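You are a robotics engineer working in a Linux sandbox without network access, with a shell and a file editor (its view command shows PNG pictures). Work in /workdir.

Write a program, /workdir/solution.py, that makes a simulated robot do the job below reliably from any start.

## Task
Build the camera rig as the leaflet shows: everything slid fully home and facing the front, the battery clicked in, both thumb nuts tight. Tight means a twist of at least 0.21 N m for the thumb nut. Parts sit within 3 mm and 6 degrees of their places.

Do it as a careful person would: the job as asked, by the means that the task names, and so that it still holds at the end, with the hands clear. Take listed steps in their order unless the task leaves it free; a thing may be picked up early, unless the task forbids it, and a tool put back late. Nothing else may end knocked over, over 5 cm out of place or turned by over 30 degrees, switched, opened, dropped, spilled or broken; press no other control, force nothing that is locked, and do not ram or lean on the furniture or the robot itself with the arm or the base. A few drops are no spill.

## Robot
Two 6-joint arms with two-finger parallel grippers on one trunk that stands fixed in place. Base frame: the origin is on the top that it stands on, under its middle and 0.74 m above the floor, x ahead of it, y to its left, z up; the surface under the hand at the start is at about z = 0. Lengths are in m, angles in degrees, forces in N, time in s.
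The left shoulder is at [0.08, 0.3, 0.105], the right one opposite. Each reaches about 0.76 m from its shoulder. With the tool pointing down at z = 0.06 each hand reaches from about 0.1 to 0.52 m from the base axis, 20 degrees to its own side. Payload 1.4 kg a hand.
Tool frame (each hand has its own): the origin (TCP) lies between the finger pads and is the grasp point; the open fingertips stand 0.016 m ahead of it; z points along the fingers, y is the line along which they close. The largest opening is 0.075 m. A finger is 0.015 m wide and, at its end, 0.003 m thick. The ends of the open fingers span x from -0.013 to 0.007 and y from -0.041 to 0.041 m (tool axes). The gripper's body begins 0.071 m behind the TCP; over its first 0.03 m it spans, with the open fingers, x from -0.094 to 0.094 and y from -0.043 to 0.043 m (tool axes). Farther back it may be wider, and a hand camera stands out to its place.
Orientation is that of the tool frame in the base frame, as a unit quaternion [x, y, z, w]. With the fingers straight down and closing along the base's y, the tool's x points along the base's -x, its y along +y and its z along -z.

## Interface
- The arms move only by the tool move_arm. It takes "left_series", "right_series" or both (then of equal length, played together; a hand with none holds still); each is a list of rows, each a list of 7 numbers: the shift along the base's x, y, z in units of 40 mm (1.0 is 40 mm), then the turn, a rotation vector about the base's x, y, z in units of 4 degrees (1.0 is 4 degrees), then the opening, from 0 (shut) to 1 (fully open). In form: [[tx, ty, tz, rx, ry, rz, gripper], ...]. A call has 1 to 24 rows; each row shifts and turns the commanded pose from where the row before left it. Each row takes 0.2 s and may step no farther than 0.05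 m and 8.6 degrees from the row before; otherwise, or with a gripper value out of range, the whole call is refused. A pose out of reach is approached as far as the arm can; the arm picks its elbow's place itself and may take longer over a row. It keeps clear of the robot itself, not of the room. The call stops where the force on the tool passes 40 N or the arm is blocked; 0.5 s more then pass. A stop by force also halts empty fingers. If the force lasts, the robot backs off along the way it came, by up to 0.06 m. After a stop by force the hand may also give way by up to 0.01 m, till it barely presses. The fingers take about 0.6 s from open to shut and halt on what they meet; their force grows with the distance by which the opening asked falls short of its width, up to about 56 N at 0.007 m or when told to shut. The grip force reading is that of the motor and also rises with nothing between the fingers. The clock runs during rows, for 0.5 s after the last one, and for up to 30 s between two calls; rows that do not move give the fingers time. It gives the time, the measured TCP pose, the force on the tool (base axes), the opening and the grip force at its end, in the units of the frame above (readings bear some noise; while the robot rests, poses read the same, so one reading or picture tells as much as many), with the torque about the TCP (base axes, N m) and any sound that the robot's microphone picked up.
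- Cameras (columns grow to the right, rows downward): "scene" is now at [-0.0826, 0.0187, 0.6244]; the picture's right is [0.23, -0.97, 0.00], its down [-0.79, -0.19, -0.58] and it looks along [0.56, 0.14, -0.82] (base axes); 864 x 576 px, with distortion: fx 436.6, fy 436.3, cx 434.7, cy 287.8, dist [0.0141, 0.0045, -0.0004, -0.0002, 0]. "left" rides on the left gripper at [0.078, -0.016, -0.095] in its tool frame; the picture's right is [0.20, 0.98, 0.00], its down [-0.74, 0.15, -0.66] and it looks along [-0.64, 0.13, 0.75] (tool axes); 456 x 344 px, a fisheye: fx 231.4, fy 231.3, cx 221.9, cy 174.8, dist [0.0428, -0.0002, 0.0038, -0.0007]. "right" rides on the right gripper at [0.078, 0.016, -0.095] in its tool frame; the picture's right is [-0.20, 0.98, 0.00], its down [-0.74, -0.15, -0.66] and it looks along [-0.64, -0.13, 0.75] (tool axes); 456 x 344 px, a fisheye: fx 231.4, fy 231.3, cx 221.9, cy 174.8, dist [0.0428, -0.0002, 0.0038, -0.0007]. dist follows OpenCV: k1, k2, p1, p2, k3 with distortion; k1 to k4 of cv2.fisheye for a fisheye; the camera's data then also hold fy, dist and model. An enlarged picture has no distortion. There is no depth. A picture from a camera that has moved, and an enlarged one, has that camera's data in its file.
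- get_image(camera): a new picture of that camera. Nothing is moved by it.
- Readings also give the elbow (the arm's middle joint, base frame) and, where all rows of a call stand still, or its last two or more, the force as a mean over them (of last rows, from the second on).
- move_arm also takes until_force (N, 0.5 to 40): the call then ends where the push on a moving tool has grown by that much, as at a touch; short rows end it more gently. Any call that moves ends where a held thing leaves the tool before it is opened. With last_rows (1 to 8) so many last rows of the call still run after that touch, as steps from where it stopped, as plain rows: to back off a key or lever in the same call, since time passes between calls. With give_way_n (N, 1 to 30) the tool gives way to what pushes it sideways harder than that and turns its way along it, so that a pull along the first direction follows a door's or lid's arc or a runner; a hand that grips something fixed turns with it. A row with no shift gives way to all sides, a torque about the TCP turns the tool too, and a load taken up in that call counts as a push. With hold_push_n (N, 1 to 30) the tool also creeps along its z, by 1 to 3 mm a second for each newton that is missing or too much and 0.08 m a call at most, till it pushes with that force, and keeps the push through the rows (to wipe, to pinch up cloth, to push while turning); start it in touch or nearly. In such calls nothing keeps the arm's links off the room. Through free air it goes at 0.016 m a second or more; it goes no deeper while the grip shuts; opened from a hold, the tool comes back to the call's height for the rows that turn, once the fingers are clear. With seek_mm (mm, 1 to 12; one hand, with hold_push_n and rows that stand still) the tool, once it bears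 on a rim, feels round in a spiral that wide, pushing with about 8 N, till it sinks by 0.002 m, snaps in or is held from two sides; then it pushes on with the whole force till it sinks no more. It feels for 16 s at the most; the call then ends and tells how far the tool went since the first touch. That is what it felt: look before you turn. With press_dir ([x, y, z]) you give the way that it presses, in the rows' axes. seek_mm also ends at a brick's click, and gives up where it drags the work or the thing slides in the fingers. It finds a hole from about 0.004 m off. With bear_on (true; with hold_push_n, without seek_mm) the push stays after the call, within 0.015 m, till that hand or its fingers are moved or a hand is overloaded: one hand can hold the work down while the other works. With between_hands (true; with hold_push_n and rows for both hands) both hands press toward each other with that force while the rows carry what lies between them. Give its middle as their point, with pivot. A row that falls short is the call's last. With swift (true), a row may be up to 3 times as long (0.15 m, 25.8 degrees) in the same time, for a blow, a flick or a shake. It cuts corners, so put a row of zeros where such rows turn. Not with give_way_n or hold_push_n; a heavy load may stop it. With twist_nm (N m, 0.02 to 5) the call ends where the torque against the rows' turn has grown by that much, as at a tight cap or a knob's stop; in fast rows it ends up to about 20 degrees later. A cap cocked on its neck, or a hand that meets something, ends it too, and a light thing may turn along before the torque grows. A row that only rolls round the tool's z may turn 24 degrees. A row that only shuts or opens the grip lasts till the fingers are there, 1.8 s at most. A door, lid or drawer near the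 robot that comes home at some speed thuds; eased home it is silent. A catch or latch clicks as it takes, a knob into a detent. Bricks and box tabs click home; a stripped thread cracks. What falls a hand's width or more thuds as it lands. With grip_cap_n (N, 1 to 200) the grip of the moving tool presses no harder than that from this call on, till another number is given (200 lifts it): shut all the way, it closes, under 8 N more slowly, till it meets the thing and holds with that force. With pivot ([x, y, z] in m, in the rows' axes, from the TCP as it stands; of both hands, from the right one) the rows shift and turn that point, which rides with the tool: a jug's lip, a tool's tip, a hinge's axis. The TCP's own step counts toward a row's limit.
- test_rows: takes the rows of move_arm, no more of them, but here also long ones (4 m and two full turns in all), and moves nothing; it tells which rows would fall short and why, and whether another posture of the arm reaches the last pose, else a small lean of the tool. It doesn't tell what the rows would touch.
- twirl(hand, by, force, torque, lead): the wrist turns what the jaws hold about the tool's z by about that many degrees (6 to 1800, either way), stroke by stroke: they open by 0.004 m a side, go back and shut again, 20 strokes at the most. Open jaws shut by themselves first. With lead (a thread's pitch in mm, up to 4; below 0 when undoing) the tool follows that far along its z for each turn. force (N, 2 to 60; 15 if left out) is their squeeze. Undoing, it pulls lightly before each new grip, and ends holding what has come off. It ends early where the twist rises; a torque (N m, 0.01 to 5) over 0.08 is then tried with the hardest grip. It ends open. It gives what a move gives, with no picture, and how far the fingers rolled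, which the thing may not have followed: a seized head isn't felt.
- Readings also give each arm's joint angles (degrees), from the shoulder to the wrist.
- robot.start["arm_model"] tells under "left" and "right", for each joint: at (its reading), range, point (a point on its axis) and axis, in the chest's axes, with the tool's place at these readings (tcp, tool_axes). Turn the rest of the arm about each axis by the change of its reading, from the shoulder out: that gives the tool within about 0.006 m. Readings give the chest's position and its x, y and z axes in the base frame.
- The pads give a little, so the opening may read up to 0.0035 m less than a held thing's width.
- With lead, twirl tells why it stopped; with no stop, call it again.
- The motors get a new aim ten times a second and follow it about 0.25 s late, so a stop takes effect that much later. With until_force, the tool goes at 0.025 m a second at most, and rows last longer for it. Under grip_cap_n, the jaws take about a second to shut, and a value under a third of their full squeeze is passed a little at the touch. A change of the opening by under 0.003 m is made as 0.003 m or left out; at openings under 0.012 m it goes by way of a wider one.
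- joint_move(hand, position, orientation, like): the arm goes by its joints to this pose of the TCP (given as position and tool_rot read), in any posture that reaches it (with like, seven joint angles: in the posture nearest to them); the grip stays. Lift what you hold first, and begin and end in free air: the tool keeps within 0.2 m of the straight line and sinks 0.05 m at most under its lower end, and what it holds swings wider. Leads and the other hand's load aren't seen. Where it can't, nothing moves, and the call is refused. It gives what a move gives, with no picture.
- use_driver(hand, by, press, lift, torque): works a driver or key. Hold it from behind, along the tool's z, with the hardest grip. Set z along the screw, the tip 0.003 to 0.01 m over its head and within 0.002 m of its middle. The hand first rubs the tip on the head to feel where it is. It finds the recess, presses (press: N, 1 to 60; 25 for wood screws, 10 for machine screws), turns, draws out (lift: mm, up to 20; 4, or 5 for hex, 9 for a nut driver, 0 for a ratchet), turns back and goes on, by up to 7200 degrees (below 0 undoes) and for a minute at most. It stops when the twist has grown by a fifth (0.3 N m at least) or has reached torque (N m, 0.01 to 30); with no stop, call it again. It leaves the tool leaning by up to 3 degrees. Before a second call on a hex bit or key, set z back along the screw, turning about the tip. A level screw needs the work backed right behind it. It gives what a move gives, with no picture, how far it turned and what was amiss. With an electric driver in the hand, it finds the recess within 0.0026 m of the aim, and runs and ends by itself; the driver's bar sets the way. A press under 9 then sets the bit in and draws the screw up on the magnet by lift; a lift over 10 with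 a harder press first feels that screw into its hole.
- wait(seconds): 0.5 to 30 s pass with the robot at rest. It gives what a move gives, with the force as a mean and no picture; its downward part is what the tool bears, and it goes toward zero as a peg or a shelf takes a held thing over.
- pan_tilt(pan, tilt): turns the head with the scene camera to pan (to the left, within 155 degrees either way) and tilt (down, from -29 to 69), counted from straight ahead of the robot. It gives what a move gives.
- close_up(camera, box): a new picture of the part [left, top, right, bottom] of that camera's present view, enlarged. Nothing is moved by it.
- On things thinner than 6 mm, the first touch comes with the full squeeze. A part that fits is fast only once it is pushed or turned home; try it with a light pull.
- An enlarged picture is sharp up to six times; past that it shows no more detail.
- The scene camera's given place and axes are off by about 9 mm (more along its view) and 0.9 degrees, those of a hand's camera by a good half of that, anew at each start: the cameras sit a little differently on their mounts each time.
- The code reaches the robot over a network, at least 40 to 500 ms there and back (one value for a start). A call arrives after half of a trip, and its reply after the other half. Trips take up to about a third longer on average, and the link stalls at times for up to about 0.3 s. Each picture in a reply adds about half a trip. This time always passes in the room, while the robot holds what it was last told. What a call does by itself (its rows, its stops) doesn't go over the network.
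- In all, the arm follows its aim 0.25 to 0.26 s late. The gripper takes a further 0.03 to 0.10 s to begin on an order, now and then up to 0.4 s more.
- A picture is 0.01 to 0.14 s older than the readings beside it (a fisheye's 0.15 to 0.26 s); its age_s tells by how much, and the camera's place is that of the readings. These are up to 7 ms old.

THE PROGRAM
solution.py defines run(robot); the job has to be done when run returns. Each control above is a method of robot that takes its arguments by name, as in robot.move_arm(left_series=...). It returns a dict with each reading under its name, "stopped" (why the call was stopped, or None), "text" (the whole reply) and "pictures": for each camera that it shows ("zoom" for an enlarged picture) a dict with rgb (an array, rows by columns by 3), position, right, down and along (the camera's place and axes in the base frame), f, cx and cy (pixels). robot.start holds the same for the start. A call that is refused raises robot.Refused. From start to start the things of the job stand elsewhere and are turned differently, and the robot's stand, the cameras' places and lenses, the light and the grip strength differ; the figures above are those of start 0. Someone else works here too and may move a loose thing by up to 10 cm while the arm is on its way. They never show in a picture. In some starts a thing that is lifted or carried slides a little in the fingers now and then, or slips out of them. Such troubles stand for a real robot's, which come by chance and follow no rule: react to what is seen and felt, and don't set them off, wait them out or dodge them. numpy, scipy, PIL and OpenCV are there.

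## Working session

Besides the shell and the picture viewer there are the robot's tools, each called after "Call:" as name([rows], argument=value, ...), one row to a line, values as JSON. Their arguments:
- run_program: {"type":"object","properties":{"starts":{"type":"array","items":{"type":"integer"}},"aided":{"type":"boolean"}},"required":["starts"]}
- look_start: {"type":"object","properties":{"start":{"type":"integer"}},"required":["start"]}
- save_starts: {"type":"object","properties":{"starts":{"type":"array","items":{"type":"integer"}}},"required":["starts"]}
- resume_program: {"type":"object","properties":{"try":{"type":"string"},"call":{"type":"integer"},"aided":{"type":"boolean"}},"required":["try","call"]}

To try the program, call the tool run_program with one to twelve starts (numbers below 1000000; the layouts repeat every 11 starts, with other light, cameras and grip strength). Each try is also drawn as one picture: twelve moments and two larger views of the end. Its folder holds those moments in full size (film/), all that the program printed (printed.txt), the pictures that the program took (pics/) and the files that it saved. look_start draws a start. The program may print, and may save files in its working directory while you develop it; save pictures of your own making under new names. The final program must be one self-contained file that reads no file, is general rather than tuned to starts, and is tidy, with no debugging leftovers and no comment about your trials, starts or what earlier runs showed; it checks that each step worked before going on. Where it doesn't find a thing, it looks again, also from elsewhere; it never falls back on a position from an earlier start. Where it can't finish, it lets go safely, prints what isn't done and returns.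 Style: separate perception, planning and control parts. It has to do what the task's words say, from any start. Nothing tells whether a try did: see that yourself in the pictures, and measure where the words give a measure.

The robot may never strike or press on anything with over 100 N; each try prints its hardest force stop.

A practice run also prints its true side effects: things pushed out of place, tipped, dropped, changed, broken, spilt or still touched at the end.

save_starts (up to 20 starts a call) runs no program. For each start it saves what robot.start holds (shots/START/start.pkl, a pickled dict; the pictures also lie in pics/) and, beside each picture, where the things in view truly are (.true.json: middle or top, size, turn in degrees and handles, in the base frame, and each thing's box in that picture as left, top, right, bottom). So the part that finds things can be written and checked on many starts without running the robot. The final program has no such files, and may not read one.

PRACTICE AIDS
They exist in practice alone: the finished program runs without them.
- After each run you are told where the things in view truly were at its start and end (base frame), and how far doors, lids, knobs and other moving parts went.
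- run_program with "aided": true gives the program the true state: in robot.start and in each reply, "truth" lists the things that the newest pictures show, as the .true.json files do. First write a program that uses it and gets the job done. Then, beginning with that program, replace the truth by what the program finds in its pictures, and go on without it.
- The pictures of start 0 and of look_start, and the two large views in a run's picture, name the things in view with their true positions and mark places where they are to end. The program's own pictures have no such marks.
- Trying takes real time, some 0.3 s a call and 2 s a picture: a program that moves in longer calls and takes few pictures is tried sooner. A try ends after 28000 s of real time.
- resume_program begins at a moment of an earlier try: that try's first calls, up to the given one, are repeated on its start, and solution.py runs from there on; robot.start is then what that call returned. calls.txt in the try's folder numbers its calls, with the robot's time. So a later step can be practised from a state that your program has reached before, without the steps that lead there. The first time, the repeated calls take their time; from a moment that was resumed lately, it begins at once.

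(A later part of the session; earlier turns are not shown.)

```bash
cd /workdir && wc -l src/*.py dev/*.py && cat src/a_geometry.py src/b_solids.py src/c_models.py
```

```text
   203 src/a_geometry.py
   234 src/b_solids.py
   116 src/c_models.py
   239 src/d_vision.py
   142 src/d_wsearch.py
   214 src/e_belief.py
   248 src/f_world.py
   144 src/g_paths.py
   519 src/h_grasps.py
   214 src/i_control.py
   390 src/j_skills.py
    22 dev/a1.py
    32 dev/a2.py
    10 dev/a3.py
     9 dev/a4.py
    12 dev/a5.py
    13 dev/a6.py
     8 dev/a7.py
    15 dev/a8.py
    28 dev/b1.py
    23 dev/b2.py
    25 dev/b3.py
    15 dev/b4.py
     8 dev/build.py
    15 dev/c1.py
    20 dev/c2.py
    16 dev/c3.py
    27 dev/c4.py
    34 dev/c5.py
    17 dev/c6.py
    20 dev/cal1.py
    13 dev/data.py
    12 dev/e1.py
     9 dev/ed.py
    25 dev/env.py
    26 dev/exp1.py
    13 dev/exp2.py
    27 dev/exp3.py
    32 dev/exp4.py
    19 dev/exp5.py
    16 dev/exp6.py
    25 dev/f1.py
     6 dev/f2.py
    15 dev/g1.py
   110 dev/hooks.py
    17 dev/k0.py
    14 dev/k1.py
    10 dev/k2.py
    18 dev/leaf.py
    16 dev/m1.py
    21 dev/m2.py
    25 dev/m3.py
    40 dev/m4.py
    49 dev/m5.py
    64 dev/m6.py
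    65 dev/m7.py
    32 dev/m8.py
    34 dev/m9.py
    27 dev/mini.py
    44 dev/mini2.py
    20 dev/nut_head.py
    20 dev/obs.py
    12 dev/ov.py
    38 dev/p1.py
    28 dev/p2.py
    34 dev/p3.py
    10 dev/q.py
    15 dev/rect.py
    16 dev/s1.py
    13 dev/s2.py
    16 dev/sh.py
    84 dev/shapes.py
     7 dev/show.py
    20 dev/stitch.py
     9 dev/t1.py
    13 dev/t2.py
    43 dev/tune.py
     8 dev/v1.py
     9 dev/v2.py
    22 dev/v3.py
    14 dev/v4.py
    12 dev/v5.py
    64 dev/v6.py
    17 dev/v7.py
  4400 total
"""Builds the camera rig of the leaflet with a two-armed robot."""
import itertools
import math
from typing import NamedTuple

import cv2
import numpy as np
from scipy import ndimage, optimize
from scipy.spatial import ConvexHull
from scipy.spatial.transform import Rotation

# =====================================================================================
# Geometry and kinematics
# =====================================================================================

MM = 1e-3
DEG = math.pi / 180
X, Y, Z = np.eye(3)
HANDS = ("left", "right")


def unit(v):
    v = np.asarray(v, float)
    return v / (np.linalg.norm(v, axis=-1, keepdims=True) + 1e-12)


def rot(vector):
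    """Rotation matrix of a rotation vector."""
    return cv2.Rodrigues(np.asarray(vector, float).reshape(3, 1))[0]


def rotvec(matrix):
    return Rotation.from_matrix(matrix).as_rotvec()


def pose(position=(0, 0, 0), rotation=None):
    T = np.eye(4)
    T[:3, 3] = position
    if rotation is not None:
        T[:3, :3] = rotation
    return T


def shift(x=0.0, y=0.0, z=0.0):
    return pose((x, y, z))


def turn(axis, angle):
    return pose(rotation=rot(np.asarray(axis, float) * angle))


def flat_pose(x, y, yaw, z=0.0):
    return pose((x, y, z), rot(Z * yaw))


def yaw_of(T):
    return math.atan2(T[1, 0], T[0, 0])


def inv(T):
    return pose(-T[:3, :3].T @ T[:3, 3], T[:3, :3].T)


def apply(T, points):
    return np.asarray(points, float) @ T[:3, :3].T + T[:3, 3]


def twist_pose(twist):
    """Pose of a small motion given as shift and rotation vector."""
    return pose(twist[:3], rot(twist[3:]))


def pose_twist(T):
    return np.concatenate([T[:3, 3], rotvec(T[:3, :3])])


def pose_gap(A, B):
    """Distance and angle between two poses."""
    return np.linalg.norm(A[:3, 3] - B[:3, 3]), np.linalg.norm(rotvec(A[:3, :3].T @ B[:3, :3]))


def blend(A, B, share):
    return pose(A[:3, 3] + share * (B[:3, 3] - A[:3, 3]),
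                rot(share * rotvec(B[:3, :3] @ A[:3, :3].T)) @ A[:3, :3])


def wrap(angle):
    return (angle + math.pi) % (2 * math.pi) - math.pi


def spread_of(shift_mm, turn_deg):
    """Standard deviations of a twist; either part is one number or three."""
    return np.concatenate([np.ones(3) * shift_mm * MM, np.ones(3) * turn_deg * DEG])


class Kinematics:
    """One arm. Its joints: swing, shoulder, elbow, wrist pitch, wrist yaw, roll (radians)."""

    UPPER = 0.264
    FORE = (0.245, 0.060)
    WRIST = 0.074
    TOOL = np.array([0.044, 0.0, 0.1663])
    SHOULDER_OUT = 0.02
    SHOULDER_HEIGHT = 0.105
    LIMB_RADII = np.array([0.05, 0.045, 0.05, 0.04, 0.04, 0.036])

    def __init__(self, hand, model):
        self.sign = -1.0 if hand == "left" else 1.0
        self.base = np.array([model["point"][0][0], model["point"][0][1], 0.0])
        ends = [self.from_reading(end) for end in np.array(model["range"], float).T]
        self.low, self.high = np.minimum(*ends), np.maximum(*ends)

    def from_reading(self, angles):
        a = np.asarray(angles, float)
        return DEG * np.array([self.sign * a[0], a[1], a[3], a[4], self.sign * (90 - a[5]), self.sign * a[6]])

    def measure(self, angles, T):
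        """Joint angles that suit both their own readings and that of the tool."""
        q, weights = self.from_reading(angles), 1 / spread_of(0.08, 0.07)
        own, slopes = self.tool(q), self.jacobian(q) * weights[:, None]
        miss = np.concatenate([T[:3, 3] - own[:3, 3], rotvec(T[:3, :3] @ own[:3, :3].T)]) * weights
        return q + np.linalg.solve(slopes.T @ slopes + np.eye(6) / (0.04 * DEG) ** 2, slopes.T @ miss)

    def chain(self, q):
        """Joint points (..., 6, 3), joint axes (..., 6, 3) and tool pose (..., 4, 4)."""
        q = np.asarray(q, float)
        c, s = np.cos(q[..., 0]), np.sin(q[..., 0])
        out = np.stack([c, s, 0 * c], -1)
        side = np.stack([-s, c, 0 * c], -1)
        up = np.zeros_like(out) + Z

        def pitched(angle):
            return np.sin(angle)[..., None] * out + np.cos(angle)[..., None] * up

        def mix(angle, a, b):
            return np.cos(angle)[..., None] * a + np.sin(angle)[..., None] * b

        fore = q[..., 1] + q[..., 2]
        hand = fore + q[..., 3]
        base = np.zeros_like(out) + self.base
        shoulder = base + self.SHOULDER_OUT * out + self.SHOULDER_HEIGHT * up
        elbow = shoulder + self.UPPER * pitched(q[..., 1])
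        wrist = elbow + self.FORE[0] * pitched(fore) + self.FORE[1] * pitched(fore - math.pi / 2)
        ahead, over = pitched(hand), pitched(hand - math.pi / 2)
        centre = wrist + self.WRIST * ahead
        z = mix(q[..., 4], ahead, side)
        across = mix(q[..., 4], side, -ahead)
        x, y = mix(q[..., 5], -over, across), mix(q[..., 5], across, over)
        T = np.zeros(q.shape[:-1] + (4, 4))
        T[..., :3, 0], T[..., :3, 1], T[..., :3, 2] = x, y, z
        T[..., :3, 3] = centre + self.TOOL[0] * x + self.TOOL[2] * z
        T[..., 3, 3] = 1
        return (np.stack([base, shoulder, elbow, wrist, centre, centre], -2),
                np.stack([up, side, side, side, over, z], -2), T)

    def tool(self, q):
        return self.chain(q)[2]

    def limbs(self, q):
        """The links as rods: their ends (..., 6, 2, 3). LIMB_RADII holds their radii."""
        points, axes, _ = self.chain(q)
        base, shoulder, elbow, wrist, centre = np.moveaxis(points[..., :5, :], -2, 0)
        length, rise = self.FORE
        across = (rise * (wrist - elbow) + length * np.cross(wrist - elbow, axes[..., 2, :])) / (length ** 2 + rise ** 2)
        crank, housing = elbow + rise * across, centre + 0.06 * axes[..., 4, :]
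        ends = (base, shoulder), (shoulder, elbow), (elbow, crank), (crank, wrist), (wrist, housing), (housing, centre)
        return np.stack([np.stack(pair, -2) for pair in ends], -3)

    def jacobian(self, q):
        """Shift of the TCP and turn of the tool, in base axes, per radian of each joint."""
        points, axes, T = self.chain(q)
        return np.vstack([np.cross(axes, T[:3, 3] - points).T, axes.T])

    def solve(self, T):
        """Joint angles for tool poses (..., 4, 4), and how far (radians) they stay inside their ranges."""
        x, z = T[..., :3, 0], T[..., :3, 2]
        centre = T[..., :3, 3] - self.TOOL[0] * x - self.TOOL[2] * z - self.base
        swing = np.arctan2(centre[..., 1], centre[..., 0])
        out = np.stack([np.cos(swing), np.sin(swing), 0 * swing], -1)
        side = np.stack([-np.sin(swing), np.cos(swing), 0 * swing], -1)
        yaw = np.arcsin(np.clip((z * side).sum(-1), -1, 1))
        hand = (np.arctan2((z * out).sum(-1), z[..., 2]) + math.pi / 4) % (2 * math.pi) - math.pi / 4
        ahead = np.sin(hand)[..., None] * out + np.cos(hand)[..., None] * Z
        over = np.cross(ahead, side)
        roll = np.arctan2((x * np.cross(over, z)).sum(-1), -(x * over).sum(-1))
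        wrist = centre - self.WRIST * ahead
        r, h = (wrist * out).sum(-1) - self.SHOULDER_OUT, wrist[..., 2] - self.SHOULDER_HEIGHT
        fore, crank = math.hypot(*self.FORE), math.atan2(self.FORE[1], self.FORE[0])
        cosine = (r * r + h * h - self.UPPER ** 2 - fore ** 2) / (2 * self.UPPER * fore)
        bend = np.arccos(np.clip(cosine, -1, 1))
        shoulder = np.arctan2(r, h) - np.arctan2(fore * np.sin(bend), self.UPPER + fore * np.cos(bend))
        elbow = bend + crank
        q = np.stack([swing, shoulder, elbow, wrap(hand - shoulder - elbow), yaw, roll], -1)
        room = np.minimum(q - self.low, self.high - q).min(-1)
        return q, np.minimum(room, np.where(cosine < 1, bend / 2.5, 1 - cosine))

    def nearest(self, T, q):
        """Joint angles near q, within their ranges, that reach a pose's place and come closest to its turn."""
        def miss(angles):
            return pose_twist(inv(T) @ self.tool(angles)) * [1, 1, 1, 0.04, 0.04, 0.04]

        low, high = self.low + 2 * DEG, self.high - 2 * DEG
        return optimize.least_squares(miss, np.clip(q, low, high), bounds=(low, high), xtol=1e-4).x


# =====================================================================================
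# Solids: the shapes that the parts are modelled from
# =====================================================================================

class Block:
    """The convex hull of some corners (mm), with a colour and rounded edges."""

    def __init__(self, corners, colour, bevel=0.4, drawn=True):
        self.corners = np.asarray(corners, float) * MM
        self.colour, self.bevel, self.drawn = colour, bevel * MM, drawn
        planes = ConvexHull(self.corners).equations
        self.planes = planes[np.unique(planes.round(5) + 0.0, axis=0, return_index=True)[1]]

    def distance(self, points):
        return (points @ self.planes[:, :3].T + self.planes[:, 3]).max(-1)

    def edges(self, step):
        """Points on the edges with their tangents and the normals of both faces."""
        on = np.abs(self.corners @ self.planes[:, :3].T + self.planes[:, 3]) < 1e-6
        for a, b in itertools.combinations(range(len(self.planes)), 2):
            ends = self.corners[on[:, a] & on[:, b]]
            if len(ends) < 2 or self.planes[a, :3] @ self.planes[b, :3] > 0.95:
                continue
            tangent = unit(np.cross(self.planes[a, :3], self.planes[b, :3]))
            first, last = ends[np.argmin(ends @ tangent)], ends[np.argmax(ends @ tangent)]
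            count = max(1, int(np.linalg.norm(last - first) / step + 0.01))
            points = first + ((np.arange(count) + 0.5) / count)[:, None] * (last - first)
            yield points, tangent, self.planes[a, :3], self.planes[b, :3]

    def faces(self, step):
        spans = [np.arange(a, b + step, step) for a, b in zip(self.corners.min(0), self.corners.max(0))]
        grid = np.stack(np.meshgrid(*spans), -1).reshape(-1, 3)
        for plane in self.planes:
            height = grid @ plane[:3] + plane[3]
            points = (grid - height[:, None] * plane[:3])[np.abs(height) < 0.55 * step]
            yield points[self.distance(points) < 1e-6]


class Drum:
    """A cylinder or tube (mm) between two points on its axis."""

    def __init__(self, start, end, radius, colour, bore=0.0, bevel=0.4, drawn=True):
        self.start, self.end = np.asarray(start, float) * MM, np.asarray(end, float) * MM
        self.radius, self.bore, self.bevel = radius * MM, bore * MM, bevel * MM
        self.colour, self.drawn = colour, drawn
        self.axis, self.length = unit(self.end - self.start), np.linalg.norm(self.end - self.start)
        self.u = unit(np.cross(self.axis, X if abs(self.axis[0]) < 0.9 else Y))
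        self.v = np.cross(self.axis, self.u)
        ring = self.ring(12)[0] * self.radius * 1.03
        self.corners = np.vstack([self.start + ring, self.end + ring])

    def ring(self, count):
        angle = (np.arange(count)[:, None] + 0.5) * 2 * math.pi / count
        return np.cos(angle) * self.u + np.sin(angle) * self.v, np.cos(angle) * self.v - np.sin(angle) * self.u

    def distance(self, points):
        along = (points - self.start) @ self.axis
        radial = np.linalg.norm(points - self.start - along[..., None] * self.axis, axis=-1)
        beyond, aside = np.maximum(-along, along - self.length), radial - self.radius
        return np.where((beyond > 0) & (aside > 0), np.hypot(beyond, aside), np.maximum(beyond, aside))

    def edges(self, step):
        for radius, outward in ((self.radius, 1), (self.bore, -1)):
            if radius > 0:
                normals, tangents = self.ring(max(10, int(2 * math.pi * radius / step)))
                yield self.start + radius * normals, tangents, outward * normals, -self.axis
                yield self.end + radius * normals, tangents, outward * normals, self.axis

    def faces(self, step):
        for along in np.arange(step, self.length, step):
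            yield self.start + along * self.axis + self.radius * self.ring(int(7 * self.radius / step) + 3)[0]
        for radius, end in itertools.product(np.arange(self.bore, self.radius, step), (self.start, self.end)):
            yield end + radius * self.ring(int(7 * radius / step) + 1)[0]

    def flanks(self, eye, step):
        """Points on the two straight outlines that the drum shows to an eye, and their normals."""
        toward = eye - self.start
        toward = toward - (toward @ self.axis) * self.axis
        share = self.radius / np.linalg.norm(toward)
        if share >= 1:
            return np.zeros((0, 3)), np.zeros((0, 3))
        toward = unit(toward)
        sides = share * toward + np.outer([-1, 1], math.sqrt(1 - share ** 2) * np.cross(self.axis, toward))
        count = max(1, int(self.length / step + 0.01))
        line = self.start + ((np.arange(count) + 0.5) / count * self.length)[:, None] * self.axis
        normals = np.repeat(sides, count, 0)
        return np.tile(line, (2, 1)) + self.radius * normals, normals

    def cast(self, eye, rays):
        """Distances to the first hits of rays from one eye, and the normals there."""
        o = eye - self.start
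        oa, ra = o @ self.axis, rays @ self.axis
        op, rp = o - oa * self.axis, rays - ra[:, None] * self.axis
        a, b = (rp * rp).sum(1) + 1e-12, rp @ op
        ra = np.where(np.abs(ra) < 1e-9, 1e-9, ra)
        ends = np.stack([-oa / ra, (self.length - oa) / ra])

        def crossing(radius):
            square = b * b - a * (op @ op - radius ** 2)
            root = np.sqrt(np.maximum(square, 0))
            return np.where(square > 0, (-b - root) / a, np.inf), (-b + root) / a

        enter, leave = crossing(self.radius)
        on_end = ends.min(0) > enter
        t, leave = np.maximum(enter, ends.min(0)), np.minimum(leave, ends.max(0))
        sign = np.ones(len(rays))
        if self.bore > 0:
            hole_in, hole_out = crossing(self.bore)
            inside = (t > hole_in) & (t < hole_out)
            t, on_end, sign = np.where(inside, hole_out, t), on_end & ~inside, np.where(inside, -1, 1)
        hit = (t < leave) & (t > 0)
        radial = sign[:, None] * unit(op + np.where(hit, t, 0)[:, None] * rp)
        return np.where(hit, t, np.inf), np.where(on_end[:, None], -np.sign(ra)[:, None] * self.axis, radial)


def box(x, y, z, colour, bevel=0.4, drawn=True):
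    """A block from its spans in mm; a single number stands for plus and minus that much."""
    spans = [(-s, s) if np.isscalar(s) else s for s in (x, y, z)]
    return Block(list(itertools.product(*spans)), colour, bevel, drawn)


def slab(outline, z, colour, bevel=0.4, drawn=True):
    """An upright prism on a convex outline."""
    return Block([(x, y, h) for x, y in outline for h in z], colour, bevel, drawn)


class Model:
    """A rigid thing made of solids."""

    STEP = 1.5 * MM

    def __init__(self, solids):
        self.blocks = [s for s in solids if isinstance(s, Block)]
        self.drums = [s for s in solids if isinstance(s, Drum)]
        self.solids = self.blocks + self.drums
        self.colours = np.array([s.colour for s in self.solids], float)
        self.corners = np.vstack([s.corners for s in self.solids])
        self.low, self.high = self.corners.min(0), self.corners.max(0)
        self.centre = (self.low + self.high) / 2
        self.radius = np.linalg.norm(self.corners - self.centre, axis=1).max()
        self.planes = np.zeros((max([len(b.planes) for b in self.blocks] + [1]), len(self.blocks), 4), np.float32)
        for i, block in enumerate(self.blocks):
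            self.planes[:, i] = np.resize(block.planes, (len(self.planes), 4))
        self._creases, self._skins = None, {}

    def distance(self, points):
        """A lower bound of the distance of points from the model; negative inside."""
        found = [drum.distance(points) for drum in self.drums]
        if self.blocks:
            heights = self.planes[..., :3] @ points.T.astype(np.float32) + self.planes[..., 3:]
            found.append(heights.max(0).min(0))
        return np.maximum(np.min(found, axis=0), self.box_distance(points))

    def box_distance(self, points):
        outside = np.abs(points - self.centre) - (self.high - self.low) / 2
        return np.linalg.norm(np.maximum(outside, 0), axis=-1) + np.minimum(outside.max(-1), 0)

    def skin(self, step):
        """Points all over the surface, about a step apart, in compact groups of 16."""
        if step not in self._skins:
            points = np.vstack([block.corners for block in self.blocks]
                               + [edge[0] for solid in self.solids for edge in solid.edges(step)]
                               + [face for solid in self.solids for face in solid.faces(step)])
            points = points[self.distance(points) > -0.1 * MM]
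            todo, groups = [points[np.unique(np.floor(points / (0.8 * step)), axis=0, return_index=True)[1]]], []
            while todo:
                group = todo.pop()
                if len(group) <= 16:
                    groups.append(np.resize(group, (16, 3)))
                else:
                    order = np.argsort(group[:, np.ptp(group, axis=0).argmax()])
                    todo += np.split(group[order], [16 * ((len(group) + 15) // 32)])
            self._skins[step] = np.array(groups)
        return self._skins[step]

    def creases(self):
        if self._creases is None:
            rows = [np.zeros((0, 13))]
            for solid in self.solids:
                for points, *vectors in solid.edges(self.STEP) if solid.drawn else ():
                    rows.append(np.hstack([points] + [np.broadcast_to(v, points.shape) for v in vectors]
                                          + [np.full((len(points), 1), solid.bevel)]))
            self._creases = np.vstack(rows)
        return self._creases

    def outline(self, eye):
        """Points where an eye may see an edge: on the sharp shape, on the rounded one, and their tangents."""
        rows = self.creases()
        points, tangents, one, two, bevel = rows[:, :3], rows[:, 3:6], rows[:, 6:9], rows[:, 9:12], rows[:, 12:]
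        sight = eye - points
        sees_one, sees_two = (sight * one).sum(1) > 0, (sight * two).sum(1) > 0
        middle = unit(one + two)
        grazing = unit(np.cross(tangents, sight))
        grazing *= np.sign((grazing * middle).sum(1))[:, None]
        core = points - bevel * middle / np.maximum((middle * one).sum(1), 0.5)[:, None]
        rounded = core + bevel * np.where((sees_one & sees_two)[:, None], middle, grazing)
        keep = sees_one | sees_two
        found = [(points[keep], rounded[keep], tangents[keep])]
        for drum in self.drums:
            if drum.drawn:
                flank = drum.flanks(eye, self.STEP)[0]
                found.append((flank, flank, np.broadcast_to(drum.axis, flank.shape)))
        return [np.vstack(column) for column in zip(*found)]

    def cast(self, eye, rays):
        """First hits of rays from one eye: distances, normals and the solids' numbers."""
        t, normals, which = np.full(len(rays), np.inf), np.zeros((len(rays), 3)), np.zeros(len(rays), int)
        toward = self.centre - eye
        near = np.flatnonzero(toward @ toward - np.maximum(rays @ toward, 0) ** 2 < self.radius ** 2)
        if not len(near):
            return t, normals, which
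        rays, every = rays[near], np.arange(len(near))
        if self.blocks:
            slope = self.planes[..., :3] @ rays.T.astype(np.float32)
            slope[np.abs(slope) < 1e-9] = 1e-9
            cross = -(self.planes[..., :3] @ eye + self.planes[..., 3]).astype(np.float32)[..., None] / slope
            entering = np.where(slope < 0, cross, -np.inf)
            enter, leave = entering.max(0), np.where(slope > 0, cross, np.inf).min(0)
            enter[(enter >= leave) | (enter <= 0)] = np.inf
            block = enter.argmin(0)
            t[near], which[near] = enter[block, every], block
            normals[near] = self.planes[entering[:, block, every].argmax(0), block, :3]
        for i, drum in enumerate(self.drums):
            toward = (drum.start + drum.end) / 2 - eye
            close = toward @ toward - (rays @ toward) ** 2 < drum.radius ** 2 + drum.length ** 2 / 4
            if close.any():
                hit, normal = drum.cast(eye, rays[close])
                first = hit < t[near[close]] + 1e-5
                index = near[close][first & np.isfinite(hit)]
                first &= np.isfinite(hit)
                t[index], normals[index], which[index] = hit[first], normal[first], len(self.blocks) + i
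        return t, normals, which


# =====================================================================================
# The things of the job. Lengths in mm; x is to the right, -y the front, z = 0 the foot
# =====================================================================================

TABLE_COLOUR = (205, 200, 200)
DARK, SLATE, GREY, WHITE = (62, 62, 64), (100, 100, 104), (175, 172, 175), (215, 215, 220)
RED, GREEN, BLUE, ORANGE = (215, 70, 62), (75, 190, 110), (105, 150, 210), (235, 160, 65)
WOOD, BRASS, PINE, STEEL = (190, 115, 65), (185, 145, 45), (205, 155, 95), (120, 117, 115)
SIDES = (-1, 1)


def span(side, a, b):
    return sorted((side * a, side * b))


def shoe(x, z, half, gap, slot, front, stop, back, height, lip):
    """A red slide-in shoe that is open to the front."""
    solids = [box((x - half, x + half), (stop, back), (z, z + height), RED)]
    for side in SIDES:
        rail = ((half, front), (half, stop), (gap, stop), (gap, front + 3.5), (gap + 3.5, front))
        solids += [slab([(x + side * a, b) for a, b in rail], (z + lip, z + height), RED),
                   box(sorted((x + side * slot, x + side * half)), (front, stop), (z, z + lip), RED)]
    return solids


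def shoe_foot(y):
    """The foot and locking wheel under the light and the microphone."""
    outline = [(i * a, y + j * b) for a, b in ((10, 8.5), (8, 10.5)) for i in SIDES for j in SIDES]
    return [slab(outline, (0, 3.3), GREY, 0.3), Drum((0, y, 3.3), (0, y, 9), 5.5, DARK, drawn=False),
            Drum((0, y, 9), (0, y, 14), 11, DARK, drawn=False)]


def make_models():
    """Each thing's shape; the undrawn solids hide and collide but give no edges."""
    stand = [box(90, 65, (0, 11.5), DARK, 1.5), box(125, (-15.5, 32.1), (31, 40), GREY, 0.7),
             box(28.2, (-63.3, -15.5), (31, 40), GREY, 0.7), Drum((0, 5, 11), (0, 5, 31), 16, DARK, drawn=False),
             *shoe(0, 40, 27.6, 15.7, 20.5, -16.5, 27.2, 32.1, 8.2, 4.5),
             *[Drum((side * 105, 5, 40), (side * 105, 5, 164), 4, GREY, bevel=0.7) for side in SIDES]]
    bar = [box(125, (-5, 27), (0, 12), GREY, 0.5)]
    for side in SIDES:
        bar += [box(span(side, 29.5, 60.5), (-27, -5), (0, 12), GREY, 0.5),
                Drum((side * 105, 11, -0.02), (side * 105, 11, 12.02), 4.7, STEEL, bevel=0),
                *shoe(side * 45, 12, 15.5, 6.7, 11.5, 0, 22.3, 26.2, 6.2, 4)]
    camera = [box(50, (-4, 36), (10, 42), DARK, 1), box((-50, 10.5), (-4, 36), (42, 69.5), WHITE, 1),
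              box((45.1, 50), (-4, 36), (42, 69.5), WHITE, 0.5), box((10.5, 45.1), (-4, 7.6), (42, 69.5), WHITE, 0.5),
              box((10.5, 45.1), (24.3, 36), (42, 69.5), WHITE, 0.5), box(35.5, (36, 36.6), (16, 59.7), DARK, 0),
              Drum((0, -39, 39.5), (0, -22, 39.5), 20, SLATE, bevel=1),
              Drum((0, -22, 39.5), (0, -4, 39.5), 22.1, DARK, bevel=1),
              Drum((-16.3, 22.4, 69.5), (-16.3, 22.4, 71), 9, DARK), Drum((-36.2, 9.7, 69.5), (-36.2, 9.7, 71.3), 4.5, RED),
              box(19.2, (-6, 38), (0, 4.2), DARK, 0.5), box(14, (-4, 36), (4.2, 10), DARK, drawn=False)]
    hood = [*[box(span(side, 24.7, 28), 15, (0, 50), DARK) for side in SIDES],
            box(24.7, 15, (0, 3.3), DARK), box(24.7, 15, (46.7, 50), DARK),
            Drum((0, -1.2, 25), (0, 14.5, 25), 23.5, DARK, bore=20.2)]
    light = [box(29, (-4.8, 13.5), (16, 59.6), DARK, 1.5), box(23, (-5.1, -4.8), (21, 57), (225, 215, 180), 0),
             box(29, (-13.5, -4.8), (16, 20.3), DARK), *shoe_foot(1.7)]
    for side in SIDES:
        light += [box(span(side, 25.4, 29), (-13.5, -4.8), (20.3, 59), DARK),
                  box(span(side, 21, 25.4), (-13.5, -9.6), (20.3, 59), DARK)]
    microphone = [Drum((0, -42, 34), (0, -1.7, 34), 9.1, GREY, bevel=1), Drum((0, -1.7, 34), (0, 14.5, 34), 13.5, RED, bevel=1),
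                  Drum((0, 14.5, 34), (0, 42, 34), 10.2, SLATE, bevel=1), box(5, (1, 11), (14, 22), RED, drawn=False),
                  *shoe_foot(5.8)]
    holder = [box(36, 20, (0, 4.2), PINE, 0.7)]
    for side in SIDES:
        holder += [box(36, span(side, 2.6, 12), (4.2, 22), PINE, 0.7), box(span(side, 26, 36), 2.6, (4.2, 22), PINE, 0.7)]
    plates = []
    for side in SIDES:
        outline = ((-35, 300), (35, 300), (35, 205.3), (30, 200.3), (-30, 200.3), (-35, 205.3))
        plates += [slab([(60 + x, side * y) for x, y in outline], (-1, 0.1), STEEL, 0),
                   Drum((60, side * 300, 0), (60, side * 300, 160), 46, STEEL, drawn=False),
                   *[Drum((x, side * y, -1), (x, side * y, 0.11), 2.8, TABLE_COLOUR, bevel=0)
                     for x in (40, 80) for y in (210, 250)]]
    board = [(x, y + 0.81 * back, z - 0.59 * back) for x in (-210, 210) for y, z in ((-96.5, 140), (96.5, 405)) for back in (0, 4)]
    easel = [Block(board, WHITE, 0), box(220, (-110, 110), (122, 138), PINE, 1),
             *[box(span(side, 200, 215), (-100, 110), (0, 122), PINE, 1) for side in SIDES],
             Block([(x, y, z) for x in (-210, 210) for y, z in ((-92, 138), (100, 400), (110, 138))], GREY, drawn=False)]
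    shapes = dict(
        stand=stand, bar=bar, camera=camera, hood=hood, light=light, microphone=microphone, holder=holder,
        plates=plates, easel=easel,
        filled_holder=holder + [box(25, 2.1, (5, 49), ORANGE), box(13, 2.1, (49, 63), ORANGE, 0.7)],
        windshield=[Drum((0, -18, 15.5), (0, 26, 15.5), 15.7, BLUE, bore=9.5, bevel=1.5),
                    Drum((0, -26, 15.5), (0, -18, 15.5), 12, BLUE, bevel=4, drawn=False)],
        filter=[box(25, 2.1, (0, 44), ORANGE), box(13, 2.1, (44, 58), ORANGE, 0.7)],
        battery=[box(17, 8, (0, 28.6), DARK, 0.7), box(17, 8, (28.6, 43), GREEN, 1.2)],
        grip=[Drum((0, 0, 0), (0, 0, 95), 14.5, WOOD, bore=4.8, bevel=1.4)],
        nut=[Drum((0, 0, 6), (0, 0, 15), 14.2, BRASS, bore=4, bevel=1.2), Drum((0, 0, 0), (0, 0, 6), 8.5, BRASS, bore=4)])
    return {name: Model(solids) for name, solids in shapes.items()}


def make_finger(side):
    """A finger in the tool's axes; its tip touches the plane y = 0."""
    def section(z, back, thick):
        front, inner = 7 + 1.5 * (16 - z) / 66, -0.2 + 2.6 * (16 - z) / 66
        return [(x, side * y, z) for x in (front, back) for y in (inner, thick)]

    tip, bend, kink = section(16, -3.5, 3.1), section(2, -18.1, 5.4), section(-11, -28.2, 7.5)
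    middle, root, plate = section(-35, -46.9, 17.3), section(-50, -62, 23.4), section(-70, -96, 24)
    return Model([Block(tip + bend + kink, STEEL, 0), Block(kink + middle, STEEL, 0),
                  Block(middle + root, STEEL, drawn=False), Block(section(-50, -96, 24) + plate, STEEL, drawn=False)])


def make_palm(hand):
    """The gripper's body and its camera, in the tool's axes."""
    y = -17 if hand == "left" else 17
    return Model([box((-96, 7), 43, (-91, -62), STEEL, drawn=False), box((-96, -70), 16, (-116, -88), STEEL, drawn=False),
                  Drum((-44, 0, -88), (-44, 0, -196), 30, STEEL, drawn=False),
                  Drum((-20, y / 2, -120), (80, y, -108), 7, STEEL, drawn=False),
                  Drum((85, y - 15, -106), (85, y + 15, -106), 17, STEEL, drawn=False)])


MODELS = make_models()
FINGERS = [make_finger(side) for side in SIDES]
PALMS = {hand: make_palm(hand) for hand in HANDS}
POLE = Model([Drum((0, 0, 0), (0, 0, 45), 52, STEEL, drawn=False), Drum((0, 0, 0), (0, 0, 560), 28, STEEL, drawn=False)])
MOUNTS = [Model([box((20, 100), span(side, 193, 407), (0, 66), STEEL, drawn=False)]) for side in SIDES]
```

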